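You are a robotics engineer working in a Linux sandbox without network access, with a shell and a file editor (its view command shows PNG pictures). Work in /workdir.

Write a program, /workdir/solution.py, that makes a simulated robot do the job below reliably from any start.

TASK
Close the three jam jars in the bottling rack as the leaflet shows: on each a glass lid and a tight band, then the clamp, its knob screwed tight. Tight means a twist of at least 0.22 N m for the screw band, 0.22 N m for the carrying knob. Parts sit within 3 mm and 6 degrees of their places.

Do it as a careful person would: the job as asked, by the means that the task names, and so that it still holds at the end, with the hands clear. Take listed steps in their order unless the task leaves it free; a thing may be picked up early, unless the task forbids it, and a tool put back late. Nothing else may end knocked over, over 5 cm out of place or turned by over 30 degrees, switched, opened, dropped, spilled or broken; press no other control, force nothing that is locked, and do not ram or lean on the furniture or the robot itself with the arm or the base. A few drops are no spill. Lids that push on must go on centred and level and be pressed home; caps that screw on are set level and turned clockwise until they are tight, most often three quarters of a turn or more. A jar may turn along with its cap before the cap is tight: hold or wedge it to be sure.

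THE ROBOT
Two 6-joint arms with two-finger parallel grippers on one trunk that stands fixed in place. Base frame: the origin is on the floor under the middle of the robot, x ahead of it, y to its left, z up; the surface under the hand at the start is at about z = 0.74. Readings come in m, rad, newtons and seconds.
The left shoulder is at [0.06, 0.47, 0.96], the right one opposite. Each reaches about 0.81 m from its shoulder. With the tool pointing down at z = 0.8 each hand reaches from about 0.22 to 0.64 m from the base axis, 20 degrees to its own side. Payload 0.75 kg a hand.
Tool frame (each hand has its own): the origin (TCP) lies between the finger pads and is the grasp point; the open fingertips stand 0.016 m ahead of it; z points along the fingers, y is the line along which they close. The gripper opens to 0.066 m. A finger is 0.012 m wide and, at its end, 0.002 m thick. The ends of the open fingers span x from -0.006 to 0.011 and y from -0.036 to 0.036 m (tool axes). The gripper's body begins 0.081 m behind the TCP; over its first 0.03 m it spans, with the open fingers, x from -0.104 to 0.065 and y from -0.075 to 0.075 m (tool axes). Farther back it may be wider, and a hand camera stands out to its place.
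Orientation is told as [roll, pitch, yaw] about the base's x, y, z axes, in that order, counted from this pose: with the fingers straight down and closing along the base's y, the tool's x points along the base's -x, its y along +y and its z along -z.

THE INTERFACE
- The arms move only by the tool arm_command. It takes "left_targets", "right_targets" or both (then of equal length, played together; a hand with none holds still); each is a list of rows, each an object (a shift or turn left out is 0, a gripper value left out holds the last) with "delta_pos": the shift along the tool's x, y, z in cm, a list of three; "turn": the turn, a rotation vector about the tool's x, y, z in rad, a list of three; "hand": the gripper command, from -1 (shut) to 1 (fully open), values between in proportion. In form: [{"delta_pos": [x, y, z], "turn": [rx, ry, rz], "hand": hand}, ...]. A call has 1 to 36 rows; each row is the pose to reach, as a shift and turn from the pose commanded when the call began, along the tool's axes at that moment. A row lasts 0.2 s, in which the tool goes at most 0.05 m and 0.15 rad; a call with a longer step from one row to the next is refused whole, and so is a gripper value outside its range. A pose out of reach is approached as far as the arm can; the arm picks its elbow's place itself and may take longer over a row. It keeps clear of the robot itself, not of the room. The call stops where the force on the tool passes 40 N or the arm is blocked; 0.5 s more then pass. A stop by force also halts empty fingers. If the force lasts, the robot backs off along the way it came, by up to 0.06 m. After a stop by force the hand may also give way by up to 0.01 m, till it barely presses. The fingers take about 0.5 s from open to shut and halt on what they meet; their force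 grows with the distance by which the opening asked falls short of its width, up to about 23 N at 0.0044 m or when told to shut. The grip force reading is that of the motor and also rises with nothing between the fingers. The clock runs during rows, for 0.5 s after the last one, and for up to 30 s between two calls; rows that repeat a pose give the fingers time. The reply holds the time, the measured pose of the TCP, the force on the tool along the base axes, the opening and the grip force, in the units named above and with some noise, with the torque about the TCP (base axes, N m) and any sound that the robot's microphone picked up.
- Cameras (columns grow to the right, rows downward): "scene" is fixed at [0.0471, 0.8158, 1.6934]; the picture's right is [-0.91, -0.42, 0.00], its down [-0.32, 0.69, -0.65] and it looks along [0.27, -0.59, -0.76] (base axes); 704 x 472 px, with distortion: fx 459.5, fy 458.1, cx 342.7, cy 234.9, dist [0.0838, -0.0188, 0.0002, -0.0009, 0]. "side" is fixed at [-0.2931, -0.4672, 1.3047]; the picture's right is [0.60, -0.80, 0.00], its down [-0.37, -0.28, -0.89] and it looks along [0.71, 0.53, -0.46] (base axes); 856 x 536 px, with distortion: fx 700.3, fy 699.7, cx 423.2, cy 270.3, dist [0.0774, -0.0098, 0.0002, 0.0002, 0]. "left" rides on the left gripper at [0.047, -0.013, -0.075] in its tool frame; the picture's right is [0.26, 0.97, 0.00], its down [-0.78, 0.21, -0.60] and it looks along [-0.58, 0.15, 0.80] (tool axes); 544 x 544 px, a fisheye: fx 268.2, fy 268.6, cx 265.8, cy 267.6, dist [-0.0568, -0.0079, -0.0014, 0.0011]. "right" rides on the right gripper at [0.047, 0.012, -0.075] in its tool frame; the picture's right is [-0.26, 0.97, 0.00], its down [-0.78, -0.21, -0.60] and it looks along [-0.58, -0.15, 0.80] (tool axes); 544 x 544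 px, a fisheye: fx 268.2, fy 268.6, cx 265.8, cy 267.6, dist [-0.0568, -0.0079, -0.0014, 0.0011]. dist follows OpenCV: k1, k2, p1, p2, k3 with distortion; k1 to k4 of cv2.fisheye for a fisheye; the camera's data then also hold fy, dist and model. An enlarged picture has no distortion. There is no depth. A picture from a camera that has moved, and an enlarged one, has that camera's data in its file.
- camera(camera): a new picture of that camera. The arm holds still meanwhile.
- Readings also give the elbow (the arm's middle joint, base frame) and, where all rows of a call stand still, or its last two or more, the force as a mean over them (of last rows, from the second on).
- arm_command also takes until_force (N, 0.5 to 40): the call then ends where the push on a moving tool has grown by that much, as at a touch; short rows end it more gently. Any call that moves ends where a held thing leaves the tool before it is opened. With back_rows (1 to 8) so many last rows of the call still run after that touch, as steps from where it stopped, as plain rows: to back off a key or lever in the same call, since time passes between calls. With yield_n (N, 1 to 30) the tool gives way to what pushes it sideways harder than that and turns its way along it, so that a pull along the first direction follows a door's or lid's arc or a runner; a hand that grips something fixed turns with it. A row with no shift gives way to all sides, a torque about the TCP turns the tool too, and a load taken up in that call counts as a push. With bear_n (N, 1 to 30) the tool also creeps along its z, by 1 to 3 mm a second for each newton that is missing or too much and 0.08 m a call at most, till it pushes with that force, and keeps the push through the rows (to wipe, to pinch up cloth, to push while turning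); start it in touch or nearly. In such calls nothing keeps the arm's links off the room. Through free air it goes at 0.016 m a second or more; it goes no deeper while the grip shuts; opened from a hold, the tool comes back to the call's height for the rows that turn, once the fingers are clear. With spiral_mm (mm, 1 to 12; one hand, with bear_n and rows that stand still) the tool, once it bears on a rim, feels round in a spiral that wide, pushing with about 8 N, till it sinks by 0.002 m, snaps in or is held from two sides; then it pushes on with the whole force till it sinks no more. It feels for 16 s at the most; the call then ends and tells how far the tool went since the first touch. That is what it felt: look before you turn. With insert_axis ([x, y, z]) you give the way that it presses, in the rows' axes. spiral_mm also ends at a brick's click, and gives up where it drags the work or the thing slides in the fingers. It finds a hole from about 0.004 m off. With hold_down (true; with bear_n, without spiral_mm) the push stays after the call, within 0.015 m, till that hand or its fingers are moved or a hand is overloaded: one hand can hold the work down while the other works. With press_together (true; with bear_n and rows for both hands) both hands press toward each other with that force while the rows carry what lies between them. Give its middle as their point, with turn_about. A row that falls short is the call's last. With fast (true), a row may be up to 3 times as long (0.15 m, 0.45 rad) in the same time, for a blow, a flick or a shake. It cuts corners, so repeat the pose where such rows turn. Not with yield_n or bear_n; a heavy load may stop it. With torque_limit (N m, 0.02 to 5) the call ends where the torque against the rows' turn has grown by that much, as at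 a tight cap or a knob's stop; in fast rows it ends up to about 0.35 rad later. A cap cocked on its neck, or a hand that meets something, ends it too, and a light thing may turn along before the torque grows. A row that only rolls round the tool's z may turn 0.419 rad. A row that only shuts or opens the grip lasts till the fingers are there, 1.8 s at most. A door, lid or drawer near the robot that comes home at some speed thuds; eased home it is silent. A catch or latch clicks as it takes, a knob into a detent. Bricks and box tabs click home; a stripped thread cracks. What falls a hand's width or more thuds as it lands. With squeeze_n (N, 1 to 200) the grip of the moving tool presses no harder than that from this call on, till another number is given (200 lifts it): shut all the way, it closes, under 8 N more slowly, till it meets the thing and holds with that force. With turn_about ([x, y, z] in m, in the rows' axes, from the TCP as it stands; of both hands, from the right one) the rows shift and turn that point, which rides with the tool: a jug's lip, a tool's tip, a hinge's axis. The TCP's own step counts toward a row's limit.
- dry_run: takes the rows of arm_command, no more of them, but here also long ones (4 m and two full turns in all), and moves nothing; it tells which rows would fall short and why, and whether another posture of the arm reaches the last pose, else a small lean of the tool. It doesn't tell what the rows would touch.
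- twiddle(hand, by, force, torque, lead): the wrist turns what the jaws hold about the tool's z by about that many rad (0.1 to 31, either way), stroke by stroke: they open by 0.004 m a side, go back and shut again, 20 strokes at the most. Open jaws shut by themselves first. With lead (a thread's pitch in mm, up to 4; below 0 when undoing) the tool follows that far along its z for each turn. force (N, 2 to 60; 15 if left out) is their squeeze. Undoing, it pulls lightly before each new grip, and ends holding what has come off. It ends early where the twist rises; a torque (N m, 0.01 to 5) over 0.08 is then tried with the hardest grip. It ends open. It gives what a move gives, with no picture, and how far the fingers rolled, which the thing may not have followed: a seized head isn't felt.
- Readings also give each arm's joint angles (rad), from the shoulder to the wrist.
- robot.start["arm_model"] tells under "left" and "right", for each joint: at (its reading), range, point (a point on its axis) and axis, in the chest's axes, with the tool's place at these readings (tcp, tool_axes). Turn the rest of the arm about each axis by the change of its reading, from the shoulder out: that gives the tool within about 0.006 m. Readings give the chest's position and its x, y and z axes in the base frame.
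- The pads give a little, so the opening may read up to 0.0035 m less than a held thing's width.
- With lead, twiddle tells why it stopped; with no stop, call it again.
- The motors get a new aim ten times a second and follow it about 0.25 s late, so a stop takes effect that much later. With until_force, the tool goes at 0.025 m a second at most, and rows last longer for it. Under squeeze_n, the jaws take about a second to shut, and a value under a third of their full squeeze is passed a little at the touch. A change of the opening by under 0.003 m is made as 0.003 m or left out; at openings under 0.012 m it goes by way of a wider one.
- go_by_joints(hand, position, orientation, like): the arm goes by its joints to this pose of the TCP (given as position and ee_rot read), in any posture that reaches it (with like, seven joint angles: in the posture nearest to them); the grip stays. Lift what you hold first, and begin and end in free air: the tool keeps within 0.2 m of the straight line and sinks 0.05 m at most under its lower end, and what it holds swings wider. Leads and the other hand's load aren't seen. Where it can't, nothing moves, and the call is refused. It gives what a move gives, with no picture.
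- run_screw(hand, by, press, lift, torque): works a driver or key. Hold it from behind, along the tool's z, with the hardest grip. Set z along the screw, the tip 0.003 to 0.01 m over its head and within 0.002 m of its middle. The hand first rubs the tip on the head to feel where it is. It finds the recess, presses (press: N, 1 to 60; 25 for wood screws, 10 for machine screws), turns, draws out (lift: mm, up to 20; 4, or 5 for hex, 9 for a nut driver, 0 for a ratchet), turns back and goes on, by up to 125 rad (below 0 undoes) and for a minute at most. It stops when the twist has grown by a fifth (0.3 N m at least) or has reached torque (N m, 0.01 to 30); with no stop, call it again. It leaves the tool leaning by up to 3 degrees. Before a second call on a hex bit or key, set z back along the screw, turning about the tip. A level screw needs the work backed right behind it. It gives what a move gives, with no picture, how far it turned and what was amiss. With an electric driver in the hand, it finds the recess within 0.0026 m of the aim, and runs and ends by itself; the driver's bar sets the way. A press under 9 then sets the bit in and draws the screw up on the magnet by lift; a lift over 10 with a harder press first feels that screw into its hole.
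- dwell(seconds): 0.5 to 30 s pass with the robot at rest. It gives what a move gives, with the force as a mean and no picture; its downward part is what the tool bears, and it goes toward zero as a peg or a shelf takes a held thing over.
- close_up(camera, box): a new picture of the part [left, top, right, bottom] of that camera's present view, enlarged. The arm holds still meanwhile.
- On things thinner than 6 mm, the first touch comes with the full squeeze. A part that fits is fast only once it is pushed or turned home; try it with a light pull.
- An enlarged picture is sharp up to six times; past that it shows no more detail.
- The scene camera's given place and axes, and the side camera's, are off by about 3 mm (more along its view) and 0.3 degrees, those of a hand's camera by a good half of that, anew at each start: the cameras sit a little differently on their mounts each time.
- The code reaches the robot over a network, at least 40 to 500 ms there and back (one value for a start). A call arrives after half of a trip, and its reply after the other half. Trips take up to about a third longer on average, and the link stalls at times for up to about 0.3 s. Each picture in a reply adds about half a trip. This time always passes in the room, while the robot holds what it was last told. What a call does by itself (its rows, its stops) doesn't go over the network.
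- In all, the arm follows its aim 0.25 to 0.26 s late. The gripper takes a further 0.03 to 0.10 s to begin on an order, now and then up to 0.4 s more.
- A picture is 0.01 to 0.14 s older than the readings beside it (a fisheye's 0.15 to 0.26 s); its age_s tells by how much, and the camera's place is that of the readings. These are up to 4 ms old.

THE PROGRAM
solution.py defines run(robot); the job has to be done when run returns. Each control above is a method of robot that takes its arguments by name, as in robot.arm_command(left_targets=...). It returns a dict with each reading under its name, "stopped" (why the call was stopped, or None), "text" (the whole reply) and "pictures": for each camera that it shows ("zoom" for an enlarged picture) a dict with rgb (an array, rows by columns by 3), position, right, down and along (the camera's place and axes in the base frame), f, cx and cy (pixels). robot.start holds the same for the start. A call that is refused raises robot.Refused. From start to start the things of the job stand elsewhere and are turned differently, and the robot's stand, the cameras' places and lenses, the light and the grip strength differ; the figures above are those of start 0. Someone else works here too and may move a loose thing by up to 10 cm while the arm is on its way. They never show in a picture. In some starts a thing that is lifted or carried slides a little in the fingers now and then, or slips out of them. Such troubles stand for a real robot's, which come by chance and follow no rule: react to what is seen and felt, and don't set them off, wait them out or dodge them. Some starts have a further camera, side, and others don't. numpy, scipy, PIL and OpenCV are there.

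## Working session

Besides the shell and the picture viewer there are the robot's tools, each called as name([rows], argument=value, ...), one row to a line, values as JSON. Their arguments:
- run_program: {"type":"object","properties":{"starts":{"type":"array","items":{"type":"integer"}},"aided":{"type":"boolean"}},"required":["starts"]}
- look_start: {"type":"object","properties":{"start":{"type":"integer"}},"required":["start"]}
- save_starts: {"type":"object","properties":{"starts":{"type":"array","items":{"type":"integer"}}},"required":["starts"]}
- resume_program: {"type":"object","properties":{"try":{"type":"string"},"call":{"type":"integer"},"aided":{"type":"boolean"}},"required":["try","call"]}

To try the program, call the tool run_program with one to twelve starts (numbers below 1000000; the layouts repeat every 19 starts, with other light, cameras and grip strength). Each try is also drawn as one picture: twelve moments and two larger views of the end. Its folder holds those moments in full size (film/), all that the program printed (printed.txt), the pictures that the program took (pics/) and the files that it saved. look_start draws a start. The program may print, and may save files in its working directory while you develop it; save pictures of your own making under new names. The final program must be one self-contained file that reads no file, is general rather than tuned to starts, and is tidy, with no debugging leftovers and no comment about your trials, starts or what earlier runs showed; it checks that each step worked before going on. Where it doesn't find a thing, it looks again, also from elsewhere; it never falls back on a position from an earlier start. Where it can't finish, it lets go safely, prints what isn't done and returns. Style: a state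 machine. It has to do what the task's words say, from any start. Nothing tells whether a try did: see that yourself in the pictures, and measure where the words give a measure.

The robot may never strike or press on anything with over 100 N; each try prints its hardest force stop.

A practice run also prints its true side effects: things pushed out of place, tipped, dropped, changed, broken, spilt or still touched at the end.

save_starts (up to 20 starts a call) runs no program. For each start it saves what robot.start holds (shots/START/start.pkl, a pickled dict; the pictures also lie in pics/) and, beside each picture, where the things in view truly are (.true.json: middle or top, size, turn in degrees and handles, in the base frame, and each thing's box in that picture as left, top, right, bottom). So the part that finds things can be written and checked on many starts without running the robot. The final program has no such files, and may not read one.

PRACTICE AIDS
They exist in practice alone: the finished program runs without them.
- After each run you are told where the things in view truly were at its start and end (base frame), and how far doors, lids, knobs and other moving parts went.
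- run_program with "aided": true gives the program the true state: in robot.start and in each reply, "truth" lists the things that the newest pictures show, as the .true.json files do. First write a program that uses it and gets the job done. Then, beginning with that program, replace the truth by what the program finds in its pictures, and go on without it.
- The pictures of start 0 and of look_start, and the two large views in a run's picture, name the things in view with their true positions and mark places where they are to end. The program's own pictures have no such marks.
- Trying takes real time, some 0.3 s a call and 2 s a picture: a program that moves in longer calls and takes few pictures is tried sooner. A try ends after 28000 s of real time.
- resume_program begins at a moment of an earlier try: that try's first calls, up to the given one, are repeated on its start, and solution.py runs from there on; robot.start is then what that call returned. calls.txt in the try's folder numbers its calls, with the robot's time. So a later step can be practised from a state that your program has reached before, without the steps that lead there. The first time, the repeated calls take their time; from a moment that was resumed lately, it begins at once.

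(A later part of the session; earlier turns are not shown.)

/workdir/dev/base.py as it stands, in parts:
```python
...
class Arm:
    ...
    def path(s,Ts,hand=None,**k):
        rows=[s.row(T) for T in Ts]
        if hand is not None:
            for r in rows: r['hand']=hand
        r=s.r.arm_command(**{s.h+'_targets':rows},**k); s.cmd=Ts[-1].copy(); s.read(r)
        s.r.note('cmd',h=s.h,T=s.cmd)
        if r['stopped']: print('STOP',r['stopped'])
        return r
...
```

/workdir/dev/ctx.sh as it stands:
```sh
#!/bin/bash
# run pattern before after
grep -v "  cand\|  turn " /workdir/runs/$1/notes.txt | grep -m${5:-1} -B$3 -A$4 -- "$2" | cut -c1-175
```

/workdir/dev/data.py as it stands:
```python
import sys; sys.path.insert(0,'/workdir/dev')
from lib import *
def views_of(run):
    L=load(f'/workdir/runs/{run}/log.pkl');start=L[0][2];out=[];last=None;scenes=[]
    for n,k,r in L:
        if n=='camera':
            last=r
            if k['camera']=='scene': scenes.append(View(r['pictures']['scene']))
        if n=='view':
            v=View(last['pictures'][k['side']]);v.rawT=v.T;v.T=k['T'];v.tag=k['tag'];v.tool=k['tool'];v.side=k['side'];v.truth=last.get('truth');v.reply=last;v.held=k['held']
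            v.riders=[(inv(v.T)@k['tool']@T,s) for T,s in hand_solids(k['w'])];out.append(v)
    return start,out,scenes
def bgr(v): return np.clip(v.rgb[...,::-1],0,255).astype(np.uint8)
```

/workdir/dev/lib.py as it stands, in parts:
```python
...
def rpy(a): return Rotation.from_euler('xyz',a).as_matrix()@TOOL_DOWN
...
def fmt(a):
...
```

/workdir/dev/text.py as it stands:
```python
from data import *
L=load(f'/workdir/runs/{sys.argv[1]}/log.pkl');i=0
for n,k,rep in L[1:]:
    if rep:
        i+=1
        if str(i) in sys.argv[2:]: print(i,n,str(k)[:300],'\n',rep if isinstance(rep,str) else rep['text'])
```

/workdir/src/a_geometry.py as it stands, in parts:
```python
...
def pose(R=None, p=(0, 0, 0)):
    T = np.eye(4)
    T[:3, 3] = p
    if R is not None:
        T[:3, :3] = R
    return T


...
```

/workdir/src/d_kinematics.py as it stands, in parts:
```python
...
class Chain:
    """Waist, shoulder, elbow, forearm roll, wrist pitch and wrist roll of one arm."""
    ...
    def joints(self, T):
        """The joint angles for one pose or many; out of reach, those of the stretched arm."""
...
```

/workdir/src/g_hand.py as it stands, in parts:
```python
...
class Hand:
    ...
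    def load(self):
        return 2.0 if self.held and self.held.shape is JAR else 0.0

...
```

```bash
cd /workdir && for r in 313 322; do echo == $r; dev/ctx.sh 014_start$r "does not go down" 34 3 2; done
```

```text
== 313
LOWER t=238 #101
  down (0.4 -0.1 -0.2) (-6.8 8.5 6.5)
 look #105 (-0.0 0.0 -0.0 -0.0 0.1 0.0)  rack n13 q0.20 x0 board n10 q0.50 x1
  measure n128 q0.61 x0.1 (0.2 -0.1 -0.0 -0.6 -2.9 6.4) jar(302 -2.3 765) t90 <err(1.3 -0.2 -0.6) t89>
  down (0.4 -1.2 0.4) (-6.8 8.5 6.5)
   resync #108
CHOOSE t=251 #110
 route jar(302 -2.3 765) t90 <err(0.3 -1.2 0.4) t90> 1.16 right h63 lean54 (461 48 762)
APPROACH t=251 #110
 look #114 (-0.9 -0.7 -0.3 -2.0 1.6 -0.5)  rack n131 q0.49 x0 board n30 q0.64 x0
  measure n200 q0.45 x0.3 (-1.1 -0.2 0.2 18.5 3.9 -10.2) jar(301 -2.5 766) t91 <err(-0.8 -1.4 0.6) t90>
GRASP t=263 #114
  settle (-0.2 -0.3 -0.9) #116
  down (1.9 -0.6 1.3) (-6.3 -9.7 7.3)
  settle (1.0 0.7 -0.0) #119
  shut 42.60 (1.2 2.0 0.9) jar(301 -2.5 766) t91 <err(-1.8 -4.4 0.6) t90>
 look #122 (-0.5 -0.4 -0.0 -1.7 0.2 -0.2)  rack n84 q0.50 x1 board n26 q0.61 x0
  measure n190 q0.47 x5.0 (1.7 2.9 -0.7 -21 -6.0 -1.6) jar(302 -0.6 792) t89 <err(-0.5 -1.5 0.1) t90>
CARRY t=275 #122
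  place cost 0.68 (461 48 762)
 look #125 (1.0 0.1 1.2 -2.0 -6.2 4.2)  rack n320 q0.45 x3 board n61 q0.60 x1
  measure n187 q0.06 x0.6 (0.6 0.1 0.8 -8.3 -6.5 9.3) jar(463 47 839) t1 <err(0.9 -21 -2.6) t35>
  measure n193 q0.12 x9.6 (-0.9 -12.8 -6.5 24 30 -146) jar(462 34 832) t2 <err(-0.5 -34 -9.9) t35>
LOWER t=286 #125
  settle (-0.5 -1.4 -4.6) #132
 look #133 (-0.1 0.1 -0.2 0.0 0.2 0.7)  rack n282 q0.50 x0 board n53 q0.67 x0
  measure n188 q0.10 x1.8 (-0.5 -2.3 0.5 -29 2.4 2.5) jar(460 45 822) t2 <err(-0.1 -24 -2.7) t35>
  measure n167 q0.14 x2.4 (-0.8 -5.3 -1.9 -163 -18.9 -57) jar(460 42 820) t9 <err(-0.4 -27 -5.1) t35>
  hover (0.0 -0.5 23)
  down (1.5 5.4 22) (-11.0 -13.1 17.7)
 look #136 (-0.2 -0.1 0.1 0.6 0.2 0.3)  rack n304 q0.48 x0 board n63 q0.61 x1
  measure n165 q0.09 x2.3 (-0.7 1.2 -1.7 47 -14.3 0.2) jar(462 57 820) t5 <err(-0.5 -15.0 -5.0) t30>
  measure n168 q0.34 x20.6 (-0.1 20 3.0 371 75 -138) jar(463 76 825) t24 <err(0.2 4.3 -0.2) t30>
  down (0.9 43 29) (-11.4 -14.6 18.7)
!!! SETBACK the jar does not go down on its seat
RECOVER t=301 #136
CARRY t=301 #136
  place cost 0.25 (461 48 762)
== 322
  seated (-2.4 -0.4 0.2) 4.57 -0.30
CHOOSE t=196 #97
 route jar(658 152 789) t0 <err(-0.4 1.8 -0.3) t0 y-4.1> 1.25 left h63 lean42 (462 -103 762)
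APPROACH t=196 #97
 look #101 (-0.0 0.1 0.8 -1.8 1.5 1.4)  rack n115 q0.35 x2 board n49 q0.65 x1
  measure n204 q0.34 x1.2 (0.7 -1.1 0.0 -4.5 -5.7 67) jar(659 151 789) t0 <err(0.4 0.7 -0.3) t0 y-0.2>
GRASP t=209 #101
  settle (-0.7 -0.4 -0.4) #103
  down (-1.3 -1.0 -1.1) (-1.4 -0.3 5.7)
  settle (0.6 0.3 0.0) #107
  shut 42.80 (-0.7 -0.5 0.2) jar(659 151 789) t0 <err(0.4 0.7 -0.3) t1 y-1.2>
 look #110 (0.9 -0.5 -0.4 -1.5 -4.0 1.2)  rack n90 q0.35 x1 board n43 q0.67 x0
  measure n189 q0.39 x1.2 (0.1 0.7 0.8 -3.3 -19.9 28) jar(655 151 807) t0 <err(0.5 0.5 -1.3) t0 y0.1>
CARRY t=220 #110
  place cost 0.61 (462 -103 762)
 look #112 (0.1 0.5 1.6 0.6 -2.4 1.2)  rack n246 q0.41 x3 board n51 q0.60 x0
  measure n191 q0.42 x0.1 (-0.1 0.1 -0.0 1.8 -12.3 4.2) jar(460 -103 840) t1 <err(0.6 -0.1 1.1) t1 y0.2>
LOWER t=226 #112
  settle (-0.3 0.1 0.5) #117
 look #118 (0.3 -0.2 -0.2 0.5 -0.5 0.3)  rack n209 q0.44 x2 board n46 q0.58 x1
  measure n190 q0.41 x0.0 (0.1 -0.1 -0.0 -0.3 -1.2 3.6) jar(463 -103 827) t0 <err(0.6 0.1 0.6) t1 y0.3>
  hover (1.0 -0.6 28)
  settle (0.5 -1.0 -0.7) #123
 look #124 (-0.0 -0.2 0.1 0.2 -0.3 -0.1)  rack n210 q0.42 x1 board n45 q0.58 x0
  measure n190 q0.42 x0.0 (-0.0 0.0 0.1 -0.6 -0.2 -4.0) jar(463 -105 826) t0 <err(0.9 0.0 0.7) t1 y-0.2>
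  hover (1.3 -1.8 27)
  settle (-1.0 1.5 -0.6) #129
 look #130 (0.2 -0.5 0.0 -1.4 -0.5 -0.1)  rack n203 q0.42 x8 board n47 q0.57 x1
  measure n190 q0.42 x0.0 (0.0 -0.0 0.1 -0.5 0.1 2.1) jar(462 -102 826) t1 <err(0.8 -0.9 0.9) t1 y-0.6>
  hover (0.1 0.5 27)
  down (4.1 -4.0 20) (1.6 -8.7 11.2)
 look #133 (-0.1 0.3 -0.2 1.0 0.1 -0.2)  rack n204 q0.43 x1 board n47 q0.54 x0
  measure n168 q0.42 x4.7 (-2.7 1.4 -0.1 47 98 -1.5) jar(466 -106 820) t4 <err(0.2 -0.0 0.7) t4 y-0.4>
  down (0.9 -2.0 21) (-4.9 3.4 16.6)
!!! SETBACK the jar does not go down on its seat
RECOVER t=246 #133
CARRY t=246 #133
  place cost 2.02 (462 -103 762)
 look #135 (0.2 0.2 1.2 -0.7 -1.6 1.9)  rack n288 q0.40 x5 board n62 q0.60 x1
  measure n187 q0.42 x0.7 (1.1 -0.6 -0.2 -15.8 -35 1.3) jar(465 -105 846) t3 <err(0.6 0.5 2.0) t2 y-0.8>
LOWER t=250 #135
  settle (0.9 0.2 0.7) #142
 look #143 (-0.1 0.2 -0.9 1.0 1.1 -0.4)  rack n217 q0.44 x3 board n51 q0.56 x2
  measure n189 q0.40 x0.0 (0.2 -0.1 -0.0 1.4 -1.8 3.2) jar(464 -103 826) t0 <err(0.2 0.3 0.3) t0 y0.1>
  hover (1.8 -0.5 27)
  settle (-0.2 -0.0 0.7) #147
 look #148 (-0.1 -0.2 -0.1 -0.2 0.3 -0.5)  rack n214 q0.42 x4 board n52 q0.55 x0
  measure n189 q0.39 x0.0 (0.1 -0.0 -0.0 0.4 1.8 0.9) jar(463 -103 827) t0 <err(0.7 0.1 1.0) t1 y-0.7>
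  hover (0.8 -1.0 28)
  settle (-1.0 0.4 -1.0) #153
 look #154 (0.2 0.0 0.0 -0.2 -0.4 -0.3)  rack n210 q0.42 x2 board n51 q0.56 x0
  measure n190 q0.38 x0.0 (-0.0 -0.0 0.0 0.2 -2.1 1.7) jar(462 -103 826) t1 <err(0.8 -0.5 0.6) t1 y-0.7>
  hover (0.2 -0.3 27)
  down (6.0 -3.7 20) (4.0 -14.4 13.6)
 look #157 (-0.1 0.1 -0.1 0.6 -0.0 -0.6)  rack n205 q0.42 x1 board n53 q0.51 x0
  measure n173 q0.40 x5.9 (-3.0 1.5 -0.2 53 112 -3.6) jar(466 -106 820) t5 <err(0.8 -0.0 0.9) t5 y-0.6>
  down (1.1 -1.8 21) (4.3 -12.8 15.9)
!!! SETBACK the jar does not go down on its seat
RECOVER t=271 #157
CARRY t=271 #157
  place cost 3.01 (462 -103 762)
```

```bash
cd /workdir && grep -v "  cand\|  turn " runs/014_start322/notes.txt | awk '/#157/{f=1} f' | head -90 | cut -c1-170; cat dev/joints.py
```

```text
 look #157 (-0.1 0.1 -0.1 0.6 -0.0 -0.6)  rack n205 q0.42 x1 board n53 q0.51 x0
  measure n173 q0.40 x5.9 (-3.0 1.5 -0.2 53 112 -3.6) jar(466 -106 820) t5 <err(0.8 -0.0 0.9) t5 y-0.6>
  down (1.1 -1.8 21) (4.3 -12.8 15.9)
!!! SETBACK the jar does not go down on its seat
RECOVER t=271 #157
CARRY t=271 #157
  place cost 3.01 (462 -103 762)
 ## 158 arm_command stopped in row 11 (left hand): the force on the tool passed its limit at 40 N (the readings are from after the stop); the commanded pose is now the me
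   resync #159
 ## 160 arm_command stopped in row 6 (left hand): the force on the tool passed its limit at 40 N (the readings are from after the stop); the commanded pose is now the mea
   resync #161
 ## 162 arm_command stopped in row 5 (left hand): the force on the tool passed its limit at 40 N (the readings are from after the stop); the commanded pose is now the mea
   resync #163
 ## 164 arm_command stopped in row 6 (left hand): the force on the tool passed its limit at 40 N (the readings are from after the stop); the commanded pose is now the mea
!!! SETBACK the left arm is held up
RECOVER t=282 #164
CARRY t=282 #164
  place cost 0.43 (279 -23 765)
   resync #165
 look #167 (0.7 0.2 -0.9 -0.4 -1.2 2.7)  rack n36 q0.48 x2 board n39 q0.48 x1
  measure n187 q0.08 x1.2 (0.1 0.4 -0.6 51 -45 -12.8) jar(310 1.5 800) t86 <err(-4.5 -4.9 17.9) t56>
  measure n183 q0.26 x13.4 (2.5 5.3 -14.2 347 -292 -36) jar(312 6.4 786) t64 <err(-2.1 0.0 4.3) t56>
LOWER t=291 #167
  down (3.0 -1.9 2.9) (-10.0 14.4 11.0)
 look #172 (-0.0 -0.0 0.0 -0.0 0.0 -0.2)  rack n13 q0.43 x1 board n25 q0.52 x0
  measure n187 q0.38 x11.4 (0.7 -0.9 0.8 73 90 41) jar(306 -3.4 769) t90 <err(-1.4 -0.8 1.9) t90>
  down (4.1 -4.3 4.2) (-2.8 6.3 12.7)
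CHOOSE t=303 #176
 route jar(351 238 777) t0 <err(-1.2 0.5 -0.1) t0 y2.8> 1.58 left h63 lean24 (302 -149 740)
APPROACH t=303 #176
 look #178 (-1.0 0.3 -0.7 -0.2 1.6 -2.6)  rack n40 q0.55 x2 board n40 q0.54 x3
  measure n204 q0.35 x1.1 (1.1 -1.2 1.4 7.5 -6.2 -40) jar(352 237 778) t1 <err(-0.1 -0.7 1.4) t0 y0.5>
GRASP t=315 #178
  settle (1.5 -0.7 0.5) #180
  down (1.2 -0.3 0.4) (2.8 -4.7 5.9)
  settle (1.2 -0.3 0.4) #181
  shut 42.40 (1.0 -0.3 0.1) jar(352 237 778) t0 <err(-0.1 -0.7 1.4) t0 y-0.5>
 look #184 (-0.0 0.1 -0.4 1.0 0.7 -0.4)  rack n63 q0.41 x2 board n20 q0.46 x2
  measure n190 q0.39 x0.1 (-0.4 -0.1 0.0 -0.5 0.3 6.9) jar(353 234 811) t1 <err(0.2 -0.4 0.1) t1 y0.6>
CARRY t=323 #184
  place cost 0.18 (302 -149 740)
 look #186 (-0.0 0.0 -0.4 0.3 -1.0 0.7)  rack n248 q0.35 x4 board n40 q0.52 x1
  measure n189 q0.40 x0.0 (-0.2 -0.1 0.0 2.2 2.7 3.8) jar(298 -149 795) t1 <err(0.4 -1.0 0.7) t1 y0.5>
LOWER t=331 #186
  down (-0.4 0.6 0.2) (3.3 -6.1 5.9)
 look #190 (0.0 -0.0 -0.1 0.4 -1.5 -0.1)  rack n175 q0.37 x3 board n40 q0.46 x1
  measure n189 q0.40 x0.0 (0.0 -0.1 -0.0 -0.3 -2.2 1.1) jar(303 -149 777) t0 <err(0.3 -0.4 0.3) t0 y0.5>
  down (-0.3 -0.2 0.3) (3.3 -6.1 5.9)
CHOOSE t=340 #194
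 route jar(303 -149 777) t0 <err(-0.7 -1.4 0.3) t0 y0.5> 0.01 right h63 lean0 (463 -103 762)
APPROACH t=340 #194
 look #198 (-0.4 0.0 0.8 0.1 -0.6 0.1)  rack n121 q0.46 x0 board n129 q0.62 x1
  measure n212 q0.43 x0.3 (1.1 0.0 -0.4 -1.3 -8.6 -11.5) jar(304 -149 777) t0 <err(0.4 -1.3 -0.2) t0 y-0.1>
GRASP t=353 #198
  settle (0.1 1.0 1.0) #200
  down (1.2 -0.4 0.1) (2.6 0.4 5.3)
  settle (0.6 0.9 0.6) #204
  shut 42.40 (0.8 0.6 0.4) jar(304 -149 777) t0 <err(0.4 -1.3 -0.2) t0 y-0.1>
 look #207 (-0.2 -0.2 -0.4 -0.9 1.2 -0.5)  rack n94 q0.45 x2 board n109 q0.58 x1
  measure n180 q0.40 x0.2 (-0.1 -0.3 -0.5 -17.3 -2.0 -0.6) jar(304 -147 808) t1 <err(0.8 -1.4 -0.6) t0 y-0.3>
CARRY t=364 #207
  place cost 0.00 (463 -103 762)
 look #209 (0.5 0.6 0.0 -0.7 -2.2 -1.0)  rack n280 q0.45 x3 board n97 q0.79 x1
  measure n180 q0.47 x1.4 (-1.0 0.2 1.7 8.1 -15.2 6.8) jar(463 -104 844) t1 <err(0.3 0.0 0.6) t1 y0.3>
LOWER t=370 #209
  settle (-0.4 0.0 -0.4) #216
 look #217 (-0.2 -0.1 -0.5 -1.9 0.5 -0.5)  rack n287 q0.44 x4 board n85 q0.75 x2
  measure n179 q0.46 x0.0 (0.1 0.1 -0.0 1.0 -0.4 -1.5) jar(463 -102 826) t0 <err(-0.3 0.1 -0.2) t1 y0.2>
  hover (-0.2 0.5 27)
  down (-0.1 0.3 0.3) (4.2 3.3 6.1)
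 look #219 (0.2 0.2 0.2 0.4 -0.7 -0.1)  rack n296 q0.41 x4 board n69 q0.77 x0
  measure n124 q0.42 x0.7 (-0.6 -0.3 -0.1 -11.3 42 -14.0) jar(462 -102 799) t3 <err(-0.0 0.2 0.5) t1 y-0.4>
  down (-2.0 0.5 0.5) (4.2 3.3 6.1)
INSPECT t=387 #223
 look #224 (0.0 -0.1 -0.6 -0.1 0.3 0.3)  rack n392 q0.40 x4 board n102 q0.76 x2
  measure n157 q0.48 x0.5 (-0.4 0.9 0.8 -6.6 4.9 -17.4) jar(462 -102 800) t0 <err(-0.1 0.1 0.8) t0 y-0.6>
  seated (-0.6 0.7 0.8) 0.47 -1.00
CHOOSE t=387 #224
 route jar(306 -3.4 769) t90 <err(1.6 -1.8 3.9) t90> 1.03 left h63 lean48 (462 4.1 762)
APPROACH t=387 #224
 look #228 (0.4 0.4 0.6 -1.0 0.6 2.3)  rack n50 q0.36 x2 board n46 q0.59 x3
  measure n200 q0.39 x5.2 (-1.8 1.6 -4.1 -53 -62 29) jar(304 -1.7 765) t90 <err(-0.2 -0.2 -0.2) t90>
GRASP t=399 #228
  settle (1.1 0.1 -0.1) #230
  down (1.5 0.0 1.0) (-11.4 11.7 7.1)
  settle (0.0 0.0 -0.1) #233
  shut 42.40 (0.3 0.3 -0.1) jar(304 -1.7 765) t90 <err(-0.2 -0.2 -0.2) t90>
 look #236 (-0.0 0.6 -0.6 2.2 0.3 0.6)  rack n47 q0.28 x5 board n38 q0.47 x0
  measure n187 q0.39 x12.5 (1.2 0.3 -4.9 85 -133 4.9) jar(303 0.9 785) t81 <err(-0.0 -0.5 -0.1) t79>
CARRY t=410 #236
from data import *
r,side,a,b=sys.argv[1:5]
L=load(f'/workdir/runs/{r}/log.pkl');ch=Chain(L[0][2],side);i=0;pq=pc=np.zeros(6)
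for n,k,rep in L[1:]:
    if rep: last=(n,k,rep);i+=1
    if n=='cmd' and k['h']==side:
        rep=last[2];T=pose(rpy(rep[side+'_ee_rot']),rep[side+'_position']);q=ch.joints(T);qc=ch.joints(k['T'])
        if int(a)<=i<=int(b): print(i,'%.1f'%rep['clock'],len(last[1].get(side+'_targets',[])),'dcmd',((qc-pc)*1e3).round().astype(int),'dq',((q-pq)*1e3).round().astype(int),'lag',((q-qc)*1e3).round().astype(int),np.round(rep[side+'_contact_force']))
        pq,pc=q,qc
```

```bash
cd /workdir && PYTHONPATH=dev python3 dev/joints.py 014_start322 left 111 134
```

```text
Traceback (most recent call last):
  File "/workdir/dev/joints.py", line 1, in <module>
    from data import *
  File "/workdir/dev/data.py", line 2, in <module>
    from lib import *
  File "/workdir/dev/lib.py", line 2, in <module>
    for _f in sorted(glob.glob('/workdir/src/*.py')): exec(compile(open(_f).read(),_f,'exec'))
                                                      ~~~~^^^^^^^^^^^^^^^^^^^^^^^^^^^^^^^^^^^^
  File "/workdir/src/a_geometry.py", line 4, in <module>
    import cv2
ModuleNotFoundError: No module named 'cv2'
```

```bash
cd /workdir && echo $PYTHONPATH; python3 dev/joints.py 014_start322 left 111 134; python3 dev/joints.py 014_start311 left 66 71;  python3 dev/joints.py 014_start310 left 95 102; python3 dev/joints.py 014_start319 left 103 111
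```

```text
111 226.1 26 dcmd [ -629   258  -519   788   449 -1241] dq [ -626   209  -516   784   445 -1243] lag [ 3 13 20 -7 -1  2] [-16.  33.  -2.]
113 227.8 3 dcmd [ 10  16  15 -20 -16   6] dq [  2  12   9  -8 -14  -3] lag [-5  9 15  5  2 -8] [-3.  2.  3.]
114 228.8 2 dcmd [  2   7   8  11 -21 -12] dq [  3   9   3   0 -17  -8] lag [-3 11  9 -6  5 -4] [ 4. -8.  3.]
115 229.6 0 dcmd [ -3   0 -12   5   6   0] dq [  0  12 -15   1  10   7] lag [ -1  23   6 -10   9   3] [-7. 16. -0.]
116 230.3 0 dcmd [ -3   0 -23  -3  20  13] dq [  0   2 -23   2  18   9] lag [ 2 25  6 -6  7 -1] [-15.  31.  -2.]
117 231.1 0 dcmd [-1  0 -1  0 -5 -2] dq [-1 -3  5  0 -8 -1] lag [ 3 22 12 -6  3  0] [-7. 15. -1.]
119 232.4 0 dcmd [  0   0  -1 -19  10  11] dq [  0   0   3 -10  -1   4] lag [ 2 21 17  3 -7 -8] [ 2. -0. -0.]
120 233.2 0 dcmd [ 4  0  4 14  0 -7] dq [ 0 -1  3  5  6 -2] lag [-2 20 15 -6 -1 -3] [ 3. -6.  1.]
121 234.0 0 dcmd [  2   0   2   1 -12  -1] dq [ 0  2 -4  0 -2  1] lag [-4 23  9 -7  9 -1] [-5. 11.  0.]
122 234.8 0 dcmd [ 1  0 -4  0  1  0] dq [ 1  3 -9  1  3  0] lag [-3 25  4 -6 11 -1] [-10.  19.  -1.]
123 235.6 0 dcmd [ -2   0  -2 -13   2   8] dq [  1  -5  13  -2 -16   2] lag [ 0 21 19  6 -6 -7] [  8. -16.   1.]
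125 236.9 0 dcmd [-5  0 -8  9 15 -7] dq [ -3   4 -16   1  25   0] lag [ 2 25 10 -2  4  0] [-14.  30.  -1.]
126 237.7 0 dcmd [  4   0   4   2 -10  -3] dq [ -1   1 -11   0   5   0] lag [-3 26 -4 -4 20  4] [-15.  33.  -2.]
127 238.4 0 dcmd [ 3  0  2  1 -3 -1] dq [ 3  1 -1 -4  0  1] lag [-2 27 -7 -9 23  6] [-14.  26.  -0.]
128 239.2 0 dcmd [-6  0  2  1 -3 -1] dq [ -1  -3  16   5 -21  -7] lag [ 2 24  7 -5  4  0] [-1.  4. -1.]
129 240.0 0 dcmd [0 0 5 1 9 0] dq [-1  3 -5 -1 17  5] lag [ 2 27 -2 -7 12  5] [-14.  28.  -2.]
131 242.8 8 dcmd [  4   5  80  33 -93 -50] dq [  1 -20  78  40 -91 -41] lag [-2  2 -4  0 15 14] [ 2. -9. 11.]
132 246.2 14 dcmd [ 2 18  3 -5 -7 -5] dq [  2   1   2  10 -11 -11] lag [ -3 -15  -6  15  11   9] [-5.  3. 17.]
134 250.5 16 dcmd [ -24 -130  140  142  -66 -109] dq [ -19 -101  154  128  -81 -125] lag [ 3 14  8  1 -4 -8] [ 3. -8.  3.]
66 175.4 14 dcmd [ 225  -20  270  -57 -420  345] dq [ 225  -62  246  -58 -408  344] lag [-1  4  9  1 -2 -2] [ 4. -1.  6.]
68 177.8 3 dcmd [  4   8  21 -22 -29  50] dq [  2   5  31 -14 -34  42] lag [ -3   1  19   9  -6 -10] [ 6. -3.  5.]
69 179.0 2 dcmd [  1  12 -13  -4 -19   4] dq [  4  13  -9 -14 -13  16] lag [ 0  2 22 -2 -1  2] [-22.  10.   2.]
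70 180.7 4 dcmd [ -4  16  27   9 -32 -11] dq [  0  22  13   4 -21  -2] lag [ 3  7  8 -6 10 10] [-15.   9.   4.]
71 181.9 1 dcmd [0 0 0 0 0 0] dq [-3  1 -1 10 -7 -7] lag [0 8 7 4 3 3] [-13.   6.   4.]
95 221.3 36 dcmd [  473   136   200   416  -749 -3118] dq [  471    89   192   417  -744 -3116] lag [-3  1 18  5 -2 -5] [ 4. -2.  4.]
96 222.7 2 dcmd [  0  32   2  31 -26 -38] dq [  0  32   5  39 -29 -45] lag [ -2   1  21  13  -6 -13] [ 4. -3.  5.]
98 224.6 3 dcmd [-18  31 -44  57  38 -49] dq [-13  36 -43  47  35 -45] lag [ 3  6 22  2 -8 -8] [-21.  12.   6.]
99 225.9 3 dcmd [  4  20  -8  11 -25 -12] dq [ -1  28 -24   9  -6  -8] lag [-2 15  6  1 11 -4] [-20.  12.   6.]
100 226.9 0 dcmd [  0   0 -12 -12  38   7] dq [  1   1  -6 -12  24   9] lag [-1 16 12  0 -4 -3] [-18.   9.   4.]
101 229.3 8 dcmd [  3  65  -7  58 -68 -63] dq [  0  59 -17  49 -59 -56] lag [-4  9  1 -9  5  4] [ 3. -3.  4.]
102 230.2 1 dcmd [0 0 0 0 0 0] dq [ 0  0  4  4 -2 -3] lag [-4  9  5 -5  3  1] [ 3. -2.  4.]
103 235.1 21 dcmd [ 637  247   52 -419 -850  456] dq [ 639  200   50 -416 -852  452] lag [-1  4 10  7 -4 -5] [ 7. -0.  5.]
105 237.2 4 dcmd [-14  31 -60  87  51 -77] dq [ -9  36 -53  76  53 -67] lag [ 4  9 17 -3 -1  5] [-30.   4.   3.]
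106 238.7 4 dcmd [  0  20  -2 -15 -34  16] dq [ -1  22 -11  -7 -14  10] lag [ 3 11  7  5 19 -1] [-26.   3.   5.]
107 239.6 0 dcmd [ 2  0 22 -1 -4 -4] dq [  0   2  16  -5 -17   1] lag [ 1 13  1  0  5  4] [12. -2.  2.]
108 240.5 0 dcmd [  3   0 -25   9  27  -4] dq [-1  1 -2  8 11 -9] lag [ -3  14  24   0 -11  -1] [-26.   4.   2.]
109 241.6 0 dcmd [ 3  0 -6 -4  6  5] dq [  1  -1 -14   2  13  -1] lag [-5 13 16  6 -5 -7] [-27.   3.   4.]
110 244.1 9 dcmd [ -1  74  -7 -44 -85  49] dq [  2  69 -14 -50 -85  57] lag [-2  8  9  0 -5  1] [ 3. -0.  4.]
111 245.0 1 dcmd [0 0 0 0 0 0] dq [ 0  1 -1  2  2 -2] lag [-2  9  8  2 -3 -1] [ 2. -0.  5.]
```

```bash
cd /workdir && cat > tmp/j2.py <<'E'
import sys; sys.path.insert(0,'/workdir/dev')
from data import *
r,side,a,b=sys.argv[1:5]
L=load(f'/workdir/runs/{r}/log.pkl');ch=Chain(L[0][2],side);i=0;pq=pc=np.zeros(6);pT=pC=np.eye(4)
for n,k,rep in L[1:]:
    if rep: last=(n,k,rep);i+=1
    if n=='cmd' and k['h']==side:
        rep=last[2];T=pose(rpy(rep[side+'_ee_rot']),rep[side+'_position']);q0=ch.joints(T);qc=ch.joints(k['T'])
        q=np.delete(rep[side+'_joint angles'],2)*ch.senses
        if int(a)<=i<=int(b): print(i,len(last[1].get(side+'_targets',[])),'dcmd',((qc-pc)*1e3).round().astype(int),'dq',((q-pq)*1e3).round().astype(int),'lag',((q-qc)*1e3).round().astype(int),'ik-q',((q0-q)*1e3).round().astype(int),fmt(gap(pC,k['T'])),fmt(gap(pT,T)),q[2])
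        pq,pc,pT,pC=q,qc,T,k['T']
E
python3 tmp/j2.py 014_start322 left 111 134; python3 dev/text.py 014_start322 126 127 128
```

```text
111 26 dcmd [ -629   258  -519   788   449 -1241] dq [ -627   210  -520   784   447 -1241] lag [ 3 15 15 -8  2  6] ik-q [ 0 -2  5  1 -3 -4] (-203 -254 6.5 -41 18.4 253) (-195 -254 38 -39 -41 259) 0.567
113 3 dcmd [ 10  16  15 -20 -16   6] dq [  2  14   9  -9 -12  -5] lag [-5 13  9  3  6 -5] ik-q [ 0 -4  5  2 -4 -3] (2.0 2.9 -17.5 9.5 25 -1.9) (-0.5 0.3 -11.5 2.5 12.8 -1.7) 0.576
114 2 dcmd [  2   7   8  11 -21 -12] dq [  3   7   5   2 -19  -9] lag [-4 13  6 -6  7 -2] ik-q [ 1 -2  3  1 -2 -1] (2.0 -0.6 -5.3 -4.6 -7.2 -1.6) (1.7 -0.6 -5.9 -7.2 1.3 0.0) 0.581
115 0 dcmd [ -3   0 -12   5   6   0] dq [ 0  8 -9  2  7  5] lag [ -1  21   9 -10   8   3] ik-q [ 1  2 -3 -1  1  1] (-0.0 -1.4 4.9 -3.8 -8.0 0.5) (0.6 0.5 -3.0 9.6 -0.5 0.3) 0.572
116 0 dcmd [ -3   0 -23  -3  20  13] dq [  0   4 -24   2  19   9] lag [ 2 25  8 -5  7 -2] ik-q [ 1  0 -2 -1  0  0] (-0.9 -1.1 7.2 2.4 -4.5 -1.8) (1.5 -0.1 6.5 1.5 -7.1 2.6) 0.548
117 0 dcmd [-1  0 -1  0 -5 -2] dq [ 0  0  0 -2 -5  0] lag [ 3 25  8 -7  7  1] ik-q [-1 -3  4  1 -3 -1] (-0.6 -1.4 0.7 -5.4 -1.6 -2.3) (-0.7 -1.3 0.5 -4.7 -1.6 -4.7) 0.548
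119 0 dcmd [  0   0  -1 -19  10  11] dq [  0  -2   2 -11  -2   7] lag [ 3 23 12  1 -5 -4] ik-q [-1 -1  5  2 -2 -4] (-2.5 0.5 -2.0 5.2 16.7 -1.9) (-1.7 -0.4 -1.7 -0.3 8.7 -2.7) 0.55
120 0 dcmd [ 4  0  4 14  0 -7] dq [ 0  0  2  6  7 -4] lag [-1 23 10 -7  2 -1] ik-q [-1 -3  5  1 -3 -1] (3.9 3.0 -0.4 5.5 -8.7 8.1) (0.4 1.7 -0.3 7.2 -1.4 4.0) 0.552
121 0 dcmd [  2   0   2   1 -12  -1] dq [ 0  2 -2  1 -4  0] lag [-3 25  6 -7 10  0] ik-q [-1 -2  3  0 -1 -1] (1.4 -1.1 0.5 -8.3 -4.3 -3.8) (0.3 -0.8 0.3 -2.9 -1.6 -1.3) 0.55
122 0 dcmd [ 1  0 -4  0  1  0] dq [ 0  0 -5  0  2  0] lag [-4 25  5 -7 11  0] ik-q [ 1  1 -1  2  1 -1] (0.8 0.1 1.5 -2.4 -1.5 1.7) (1.5 0.0 1.6 -2.9 -2.9 3.3) 0.545
123 0 dcmd [ -2   0  -2 -13   2   8] dq [  2  -2   7   0 -12   2] lag [ 0 23 14  6 -3 -5] ik-q [ 0 -2  5  0 -3 -1] (-2.9 -1.7 -0.4 -1.8 9.2 -6.1) (-0.1 -0.9 -0.9 -4.2 -0.8 -8.7) 0.552
125 0 dcmd [-5  0 -8  9 15 -7] dq [ -4   4 -14  -1  23   2] lag [ 1 27  8 -4  5  3] ik-q [ 1 -2  2  2 -1 -3] (-1.4 0.2 2.5 4.5 -4.1 7.5) (-1.0 1.3 1.7 9.5 1.9 10.0) 0.538
126 0 dcmd [  4   0   4   2 -10  -3] dq [ 0  1 -9  0  3  0] lag [-3 28 -5 -6 18  7] ik-q [ 0 -2  1  2  1 -3] (2.5 0.3 -0.4 -5.9 -2.8 0.8) (0.2 -0.8 2.9 -4.1 -2.0 2.0) 0.529
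127 0 dcmd [ 3  0  2  1 -3 -1] dq [ 4  0  0 -4  0  0] lag [ -1  28  -7 -11  21   7] ik-q [-1 -1  0  2  1 -1] (1.6 0.9 -0.5 -0.4 -0.7 1.6) (1.4 0.9 -0.6 -1.3 3.3 2.3) 0.529
128 0 dcmd [-6  0  2  1 -3 -1] dq [ -2  -1  14   5 -19  -7] lag [ 2 27  5 -7  5  1] ik-q [ 0 -2  2  1 -1 -2] (-3.2 -2.3 -0.6 -0.5 -0.4 -6.4) (-0.7 -1.8 -2.4 -7.0 -3.7 -7.3) 0.543
129 0 dcmd [0 0 5 1 9 0] dq [ 0  0 -2  0 16  5] lag [ 3 27 -2 -8 12  7] ik-q [-1  0 -1  0  0 -2] (-0.7 2.1 -2.7 11.4 4.4 4.3) (-0.7 2.3 -1.5 14.2 4.8 5.0) 0.541
131 8 dcmd [  4   5  80  33 -93 -50] dq [  0 -20  77  40 -91 -42] lag [-2  2 -5 -1 14 15] ik-q [ 0  0  1  1  0 -1] (1.7 -0.6 -25 -13.0 -7.2 -13.1) (1.6 -3.3 -6.4 -26 -28 -23) 0.618
132 14 dcmd [ 2 18  3 -5 -7 -5] dq [ 2  2 -2  7 -9 -7] lag [ -2 -14 -10  11  13  13] ik-q [ 0 -1  4  4 -2 -5] (-0.2 1.6 -13.7 7.4 13.5 2.9) (2.0 -0.5 0.3 -8.1 -7.7 1.9) 0.616
134 16 dcmd [ -24 -130  140  142  -66 -109] dq [ -19 -103  159  131  -82 -127] lag [ 3 13  9  0 -4 -5] ik-q [ 0  0  0  1  0 -3] (-5.5 -2.6 51 -49 -104 -12.8) (-6.1 0.7 26 -39 -71 -3.8) 0.775
126 go_by_joints {'hand': 'left', 'position': [0.4570755383055327, -0.11535220742183899, 0.8927540231161704], 'orientation': [0.10972271732189781, -0.7664280653489898, -0.5879457479651646], 'like': [1.0973318180863103, 1.080124885242879, 0.0, 0.5336257125982486, -0.5579479175435529, 0.9536413906513329, 0.74664989155 
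 clock: 237.7
left_position: [0.4539, -0.1119, 0.8739]
left_ee_rot: [0.135, -0.73, -0.6]
left_contact_force: [-15.2, 33.0, -1.8]
left_moment: [-0.16, -0.12, -0.08]
left_gripper_width: 0.0428
left_grasp_force: 27.4
left_joint angles: [1.1, 1.108, 0.0, 0.529, -0.552, 0.972, 0.74]
left_elbow: [0.1939, 0.207, 1.0409]
right_position: [0.2795, -0.5167, 0.9951]
right_ee_rot: [-0.002, 0.019, -0.21]
right_contact_force: [4.3, -1.0, -0.6]
right_moment: [-0.04, -0.02, -0.05]
right_gripper_width: 0.0568
right_grasp_force: 0.0
right_joint angles: [-0.208, -0.41, 0.0, 2.196, -0.002, 1.375, 0.0]
right_elbow: [-0.004, -0.4569, 1.2589]
chest position: [0.0001, 0.0001, 0.9599]
chest axes: [[1.0, 0.0, 0.0], [0.0, 1.0, 0.0], [0.0, 0.0, 1.0]]
127 go_by_joints {'hand': 'left', 'position': [0.4586734054589579, -0.11445458338976308, 0.8922281415314552], 'orientation': [0.10971946276846628, -0.7672134993848515, -0.5863414493151122], 'like': [1.094628706364369, 1.0801248852428795, 0.0, 0.5357414481184332, -0.5587796171420912, 0.9506903556608306, 0.74734487677 
 clock: 238.4
left_position: [0.4553, -0.111, 0.8733]
left_ee_rot: [0.131, -0.728, -0.595]
left_contact_force: [-14.3, 25.9, -0.3]
left_moment: [0.26, 0.02, 0.19]
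left_gripper_width: 0.0428
left_grasp_force: 27.2
left_joint angles: [1.096, 1.108, 0.0, 0.529, -0.548, 0.972, 0.74]
left_elbow: [0.1949, 0.208, 1.041]
right_position: [0.2795, -0.5167, 0.9952]
right_ee_rot: [-0.002, 0.018, -0.209]
right_contact_force: [4.0, 0.1, -1.1]
right_moment: [0.03, -0.03, -0.01]
right_gripper_width: 0.0568
right_grasp_force: 0.0
right_joint angles: [-0.208, -0.41, 0.0, 2.196, -0.002, 1.375, 0.0]
right_elbow: [-0.004, -0.4569, 1.2589]
chest position: [0.0001, 0.0001, 0.9599]
chest axes: [[1.0, 0.0, 0.0], [0.0, 1.0, 0.0], [0.0, 0.0, 1.0]]
128 go_by_joints {'hand': 'left', 'position': [0.45542592958617534, -0.11680219159317257, 0.891643256431633], 'orientation': [0.10952887410507789, -0.7678441751186924, -0.5926085481659553], 'like': [1.1001729969646936, 1.08012488524288, 0.0, 0.5379735011232825, -0.5595751956574129, 0.9478260062089775, 0.748322736271 
 clock: 239.2
left_position: [0.4546, -0.1128, 0.8709]
left_ee_rot: [0.126, -0.735, -0.599]
left_contact_force: [-1.0, 4.4, -0.7]
left_moment: [-0.03, 0.12, 0.05]
left_gripper_width: 0.0428
left_grasp_force: 27.4
left_joint angles: [1.098, 1.107, 0.0, 0.543, -0.553, 0.953, 0.747]
left_elbow: [0.1939, 0.208, 1.0409]
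right_position: [0.2795, -0.5167, 0.9952]
right_ee_rot: [-0.002, 0.018, -0.209]
right_contact_force: [3.2, 0.0, -0.1]
right_moment: [-0.04, -0.03, 0.0]
right_gripper_width: 0.0568
right_grasp_force: 0.0
right_joint angles: [-0.208, -0.41, 0.0, 2.196, -0.002, 1.375, 0.0]
right_elbow: [-0.004, -0.4569, 1.2589]
chest position: [0.0001, 0.0001, 0.9599]
chest axes: [[1.0, 0.0, 0.0], [0.0, 1.0, 0.0], [0.0, 0.0, 1.0]]
```

```bash
cd /workdir && for r in 304 311; do echo == $r; dev/ctx.sh 014_start$r "slipped out" 12 12; done; grep -c SETBACK runs/01[34]*/notes.txt; grep -h SETBACK runs/01[0-4]*/notes.txt | sort | uniq -c
```

```text
== 304
  measure n170 q0.43 x0.5 (1.0 0.6 -1.2 4.0 2.4 8.2) clamp(678 -246 759) t0 <err(1.2 1.7 -1.1) t0 y0.6>
GRASP t=898 #534
  settle (-1.0 -0.4 -1.6) #536
  down (1.4 2.1 3.0) (-24 -14.6 6.0)
  settle (0.1 0.4 0.5) #538
  shut 23.10 (-0.1 0.2 -0.1) clamp(678 -246 759) t0 <err(1.2 0.7 -1.1) t0 y0.6>
 look #541 (0.1 0.0 0.2 -0.3 -0.6 0.1)  rack n0 q0.00 x0 board n29 q0.63 x1
  measure n99 q0.46 x2.0 (-1.0 1.4 0.0 -2.2 13.8 -29) clamp(676 -246 787) t1 <err(0.5 1.8 -0.5) t0 y-1.1>
CARRY t=906 #541
  place cost 0.63 (497 -2.4 848)
 ## 542 arm_command stopped in row 8 (right hand): the held thing left the tool; the commanded pose is now the measured one
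   resync #543
!!! SETBACK the clamp has slipped out of the fingers
RECOVER t=915 #544
CHOOSE t=920 #548
SEARCH t=920 #548
 look #550 (-0.4 0.2 -0.4 0.6 0.4 0.9)  rack n50 q0.59 x2 board n70 q0.64 x1
 look #552 (-0.0 -0.1 0.0 -0.4 0.3 -0.2)  rack n0 q0.00 x0 board n67 q0.64 x0
 look #554 (0.0 -0.2 -0.4 -1.4 -0.2 -0.1)  rack n196 q0.39 x4 board n92 q0.65 x3
CHOOSE t=936 #554
 route clamp(683 -246 760) t0 <err(0.5 1.3 -0.1) t0 y0.1> 2.92 right h8 lean48 (306 98 740)
APPROACH t=936 #554
 look #556 (0.2 0.0 0.9 1.1 -0.2 -0.3)  rack n0 q0.00 x0 board n26 q0.65 x1
  measure n169 q0.43 x0.2 (0.2 -0.2 -0.8 6.6 4.6 14.1) clamp(683 -246 759) t0 <err(0.7 1.1 -0.9) t0 y0.9>
GRASP t=948 #556
== 311
CHOOSE t=1087 #525
 route clamp(304 76 748) t0 <err(-1.3 -0.4 0.4) t0 y0.2> 0.03 left h8 lean6 (494 101 848)
APPROACH t=1087 #525
 look #529 (-1.0 0.2 -0.2 -0.7 -0.7 0.8)  rack n104 q0.52 x6 board n21 q0.50 x1
  measure n133 q0.46 x0.3 (0.9 0.2 -0.2 -29 -9.5 1.8) clamp(305 77 748) t2 <err(-0.5 -0.2 0.2) t0 y0.3>
GRASP t=1101 #529
  settle (-0.1 -0.0 -0.7) #533
  down (0.3 0.4 1.7) (-4.0 7.7 5.3)
  settle (0.2 0.1 -1.4) #537
  shut 25.00 (-0.3 -0.3 -0.1) clamp(305 77 748) t0 <err(0.5 -0.2 0.2) t0 y0.3>
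 ## 539 arm_command stopped in row 4 (left hand): the held thing left the tool; the commanded pose is now the measured one
   resync #540
!!! SETBACK the clamp has slipped out of the fingers
RECOVER t=1118 #541
CHOOSE t=1126 #545
SEARCH t=1126 #545
 look #547 (0.6 -0.2 0.3 0.9 0.8 -1.1)  rack n631 q0.57 x1 board n96 q0.72 x0
 look #549 (0.3 0.1 -0.1 0.3 -1.0 -0.1)  rack n239 q0.54 x0 board n82 q0.80 x1
 look #551 (-0.2 0.0 0.0 0.6 0.4 0.5)  rack n241 q0.55 x0 board n91 q0.73 x0
CHOOSE t=1138 #551
 route clamp(306 75 748) t0 <err(-0.5 -0.2 -0.1) t0 y-0.2> 0.03 left h8 lean6 (494 101 848)
APPROACH t=1138 #551
 look #553 (-0.5 -0.0 -0.2 -0.2 -0.9 0.2)  rack n106 q0.48 x6 board n40 q0.63 x2
  measure n132 q0.46 x0.3 (-0.1 -0.3 0.6 -29 8.7 0.6) clamp(306 74 748) t2 <err(-0.6 -0.4 0.4) t0 y-0.2>
GRASP t=1147 #553
runs/013_start300/notes.txt:0
runs/013_start301/notes.txt:0
runs/013_start302/notes.txt:0
runs/013_start303/notes.txt:0
runs/014_start304/notes.txt:1
runs/014_start306/notes.txt:10
runs/014_start309/notes.txt:10
runs/014_start310/notes.txt:2
runs/014_start311/notes.txt:2
runs/014_start313/notes.txt:1
runs/014_start314/notes.txt:0
runs/014_start317/notes.txt:10
runs/014_start318/notes.txt:0
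runs/014_start319/notes.txt:2
runs/014_start321/notes.txt:0
runs/014_start322/notes.txt:3
      2 !!! SETBACK a knob is not to be seen
      1 !!! SETBACK no hand can get at the clamp
      8 !!! SETBACK no hand can get at the knob
      3 !!! SETBACK the clamp does not go down on its seat
      2 !!! SETBACK the clamp has slipped out of the fingers
      2 !!! SETBACK the clamp sits badly
     12 !!! SETBACK the fingers do not get down to the clamp
     28 !!! SETBACK the fingers do not get down to the jar
      3 !!! SETBACK the fingers do not get down to the lid
      1 !!! SETBACK the fingers have missed the lid
      3 !!! SETBACK the jar does not go down on its seat
      2 !!! SETBACK the jar has slipped out of the fingers
      8 !!! SETBACK the jar is not where it was
      1 !!! SETBACK the jar lies otherwise than it seemed
      9 !!! SETBACK the knob is not where it was
      1 !!! SETBACK the left arm is held up
      2 !!! SETBACK the lid is not where it was
      1 !!! SETBACK the lid sits badly
      5 !!! SETBACK the right arm is held up
```

```bash
cd /workdir && for r in 309 310; do echo == $r; dev/ctx.sh 014_start$r "sits badly" 26 3; done
```

```text
== 309
  settle (0.4 -0.0 -0.2) #564
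  down (-0.5 -1.0 -0.3) (-16.6 -16.9 6.5)
  settle (-0.5 -1.0 -0.3) #565
  shut 25.10 (1.0 0.3 -0.1) clamp(575 -118 761) t0 <err(-2.7 -1.5 0.9) t0 y-1.4>
 look #568 (-0.0 0.1 -0.1 0.7 -0.0 -0.3)  rack n0 q0.00 x0 board n27 q0.65 x1
  measure n103 q0.45 x1.8 (1.0 0.9 0.6 6.5 11.8 13.6) clamp(575 -116 789) t1 <err(-1.6 0.2 0.6) t0 y-0.7>
CARRY t=1090 #568
  place cost 0.62 (492 100 848)
 look #570 (0.0 -0.1 0.1 -0.6 0.4 0.0)  rack n390 q0.60 x0 board n68 q0.72 x0
  measure n103 q0.45 x0.0 (-0.0 -0.1 -0.1 -1.4 -4.4 -0.6) clamp(493 98 895) t1 <err(-0.7 0.3 0.4) t0 y-0.6>
LOWER t=1098 #570
 ## 571 arm_command stopped in row 2 (right hand): the force on the tool passed its limit at 40 N (the readings are from after the stop); the commanded pose is now the measure
   resync #572
   resync #575
  settle (-0.1 -0.3 -2.0) #578
 look #579 (0.1 0.0 0.2 -0.3 0.0 -0.0)  rack n396 q0.61 x1 board n63 q0.70 x0
  measure n103 q0.45 x0.0 (-0.0 -0.1 0.1 -2.7 1.8 0.2) clamp(493 100 887) t1 <err(-0.6 0.0 0.4) t1 y-0.0>
  hover (1.0 0.0 32)
  down (-0.7 0.5 0.8) (10.3 8.3 8.3)
 look #581 (-0.0 0.0 0.1 -0.6 0.0 0.1)  rack n281 q0.58 x1 board n48 q0.67 x0
  measure n85 q0.38 x2.3 (-0.5 -1.3 0.5 -87 25 13.5) clamp(492 99 857) t5 <err(-0.5 -0.5 0.7) t2 y0.5>
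  down (-0.2 -1.1 1.2) (10.3 8.3 8.3)
INSPECT t=1119 #585
 look #586 (-0.1 0.2 -0.3 1.0 0.4 0.2)  rack n548 q0.42 x2 board n98 q0.70 x2
  measure n150 q0.37 x2.4 (-0.7 0.4 1.5 -12.6 2.2 113) clamp(491 100 857) t1 <err(-0.8 -0.8 1.0) t0 y-0.8>
  seated (-0.7 0.3 1.5) 0.73 6.47
!!! SETBACK the clamp sits badly
RECOVER t=1119 #586
CHOOSE t=1125 #590
 route clamp(491 100 857) t1 <err(-0.8 -0.8 1.0) t0 y-0.8> 0.04 left h8 lean6 (492 100 848)
== 310
GRASP t=1057 #562
  settle (1.1 -0.6 1.6) #564
  down (-1.1 -1.6 -1.0) (-14.3 -11.0 9.6)
  settle (0.1 0.3 -0.8) #567
  shut 23.50 (-0.1 1.1 -1.1) clamp(602 -143 760) t0 <err(0.2 -0.7 -0.2) t0 y5.5>
 look #570 (-0.0 -0.1 -0.3 -0.7 0.1 0.2)  rack n47 q0.37 x1 board n26 q0.65 x0
  measure n117 q0.49 x4.6 (-0.2 0.6 -0.0 1.3 -2.3 -81) clamp(601 -141 788) t0 <err(1.0 1.0 -0.6) t0 y0.6>
CARRY t=1067 #570
  place cost 0.48 (493 57 848)
 look #572 (-0.3 -0.0 0.5 0.0 1.8 0.6)  rack n529 q0.57 x1 board n50 q0.71 x0
  measure n117 q0.47 x0.0 (0.1 0.0 0.1 2.4 -10.9 1.5) clamp(493 60 922) t2 <err(-0.4 0.1 1.3) t1 y0.2>
LOWER t=1073 #572
 ## 575 go_by_joints stopped (right hand): the force on the tool passed its limit at 40 N (the readings are from after the stop); the commanded pose is now the measured one
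   resync #576
  settle (-0.0 0.5 1.1) #578
 look #579 (0.1 0.1 0.1 0.2 0.3 0.0)  rack n501 q0.57 x1 board n62 q0.72 x0
  measure n117 q0.45 x0.0 (0.0 0.0 -0.0 -1.5 1.6 -1.6) clamp(493 57 891) t0 <err(-0.6 0.0 1.0) t1 y0.5>
  hover (0.4 0.7 35)
  down (-0.3 0.6 0.8) (4.0 4.6 8.3)
 look #581 (0.0 -0.0 -0.0 -0.3 -0.5 -0.1)  rack n380 q0.57 x0 board n59 q0.71 x0
  measure n89 q0.50 x0.0 (-0.0 -0.1 -0.1 -2.5 11.2 -4.1) clamp(493 57 856) t0 <err(-1.1 -0.2 0.4) t0 y0.6>
  down (0.1 0.5 0.9) (4.0 4.6 8.3)
INSPECT t=1091 #585
 look #586 (-0.2 -0.1 -0.6 -0.9 0.9 0.2)  rack n593 q0.46 x3 board n86 q0.72 x1
  measure n146 q0.46 x1.1 (0.2 0.6 1.0 7.5 2.9 -72) clamp(493 57 856) t0 <err(-0.1 -0.1 0.5) t0 y0.6>
  seated (0.2 0.7 1.0) 0.46 -4.14
!!! SETBACK the clamp sits badly
RECOVER t=1091 #586
CHOOSE t=1098 #590
 route clamp(493 57 856) t0 <err(-0.1 -0.1 0.5) t0 y0.6> 0.25 left h8 lean12 (492 57 848)
```

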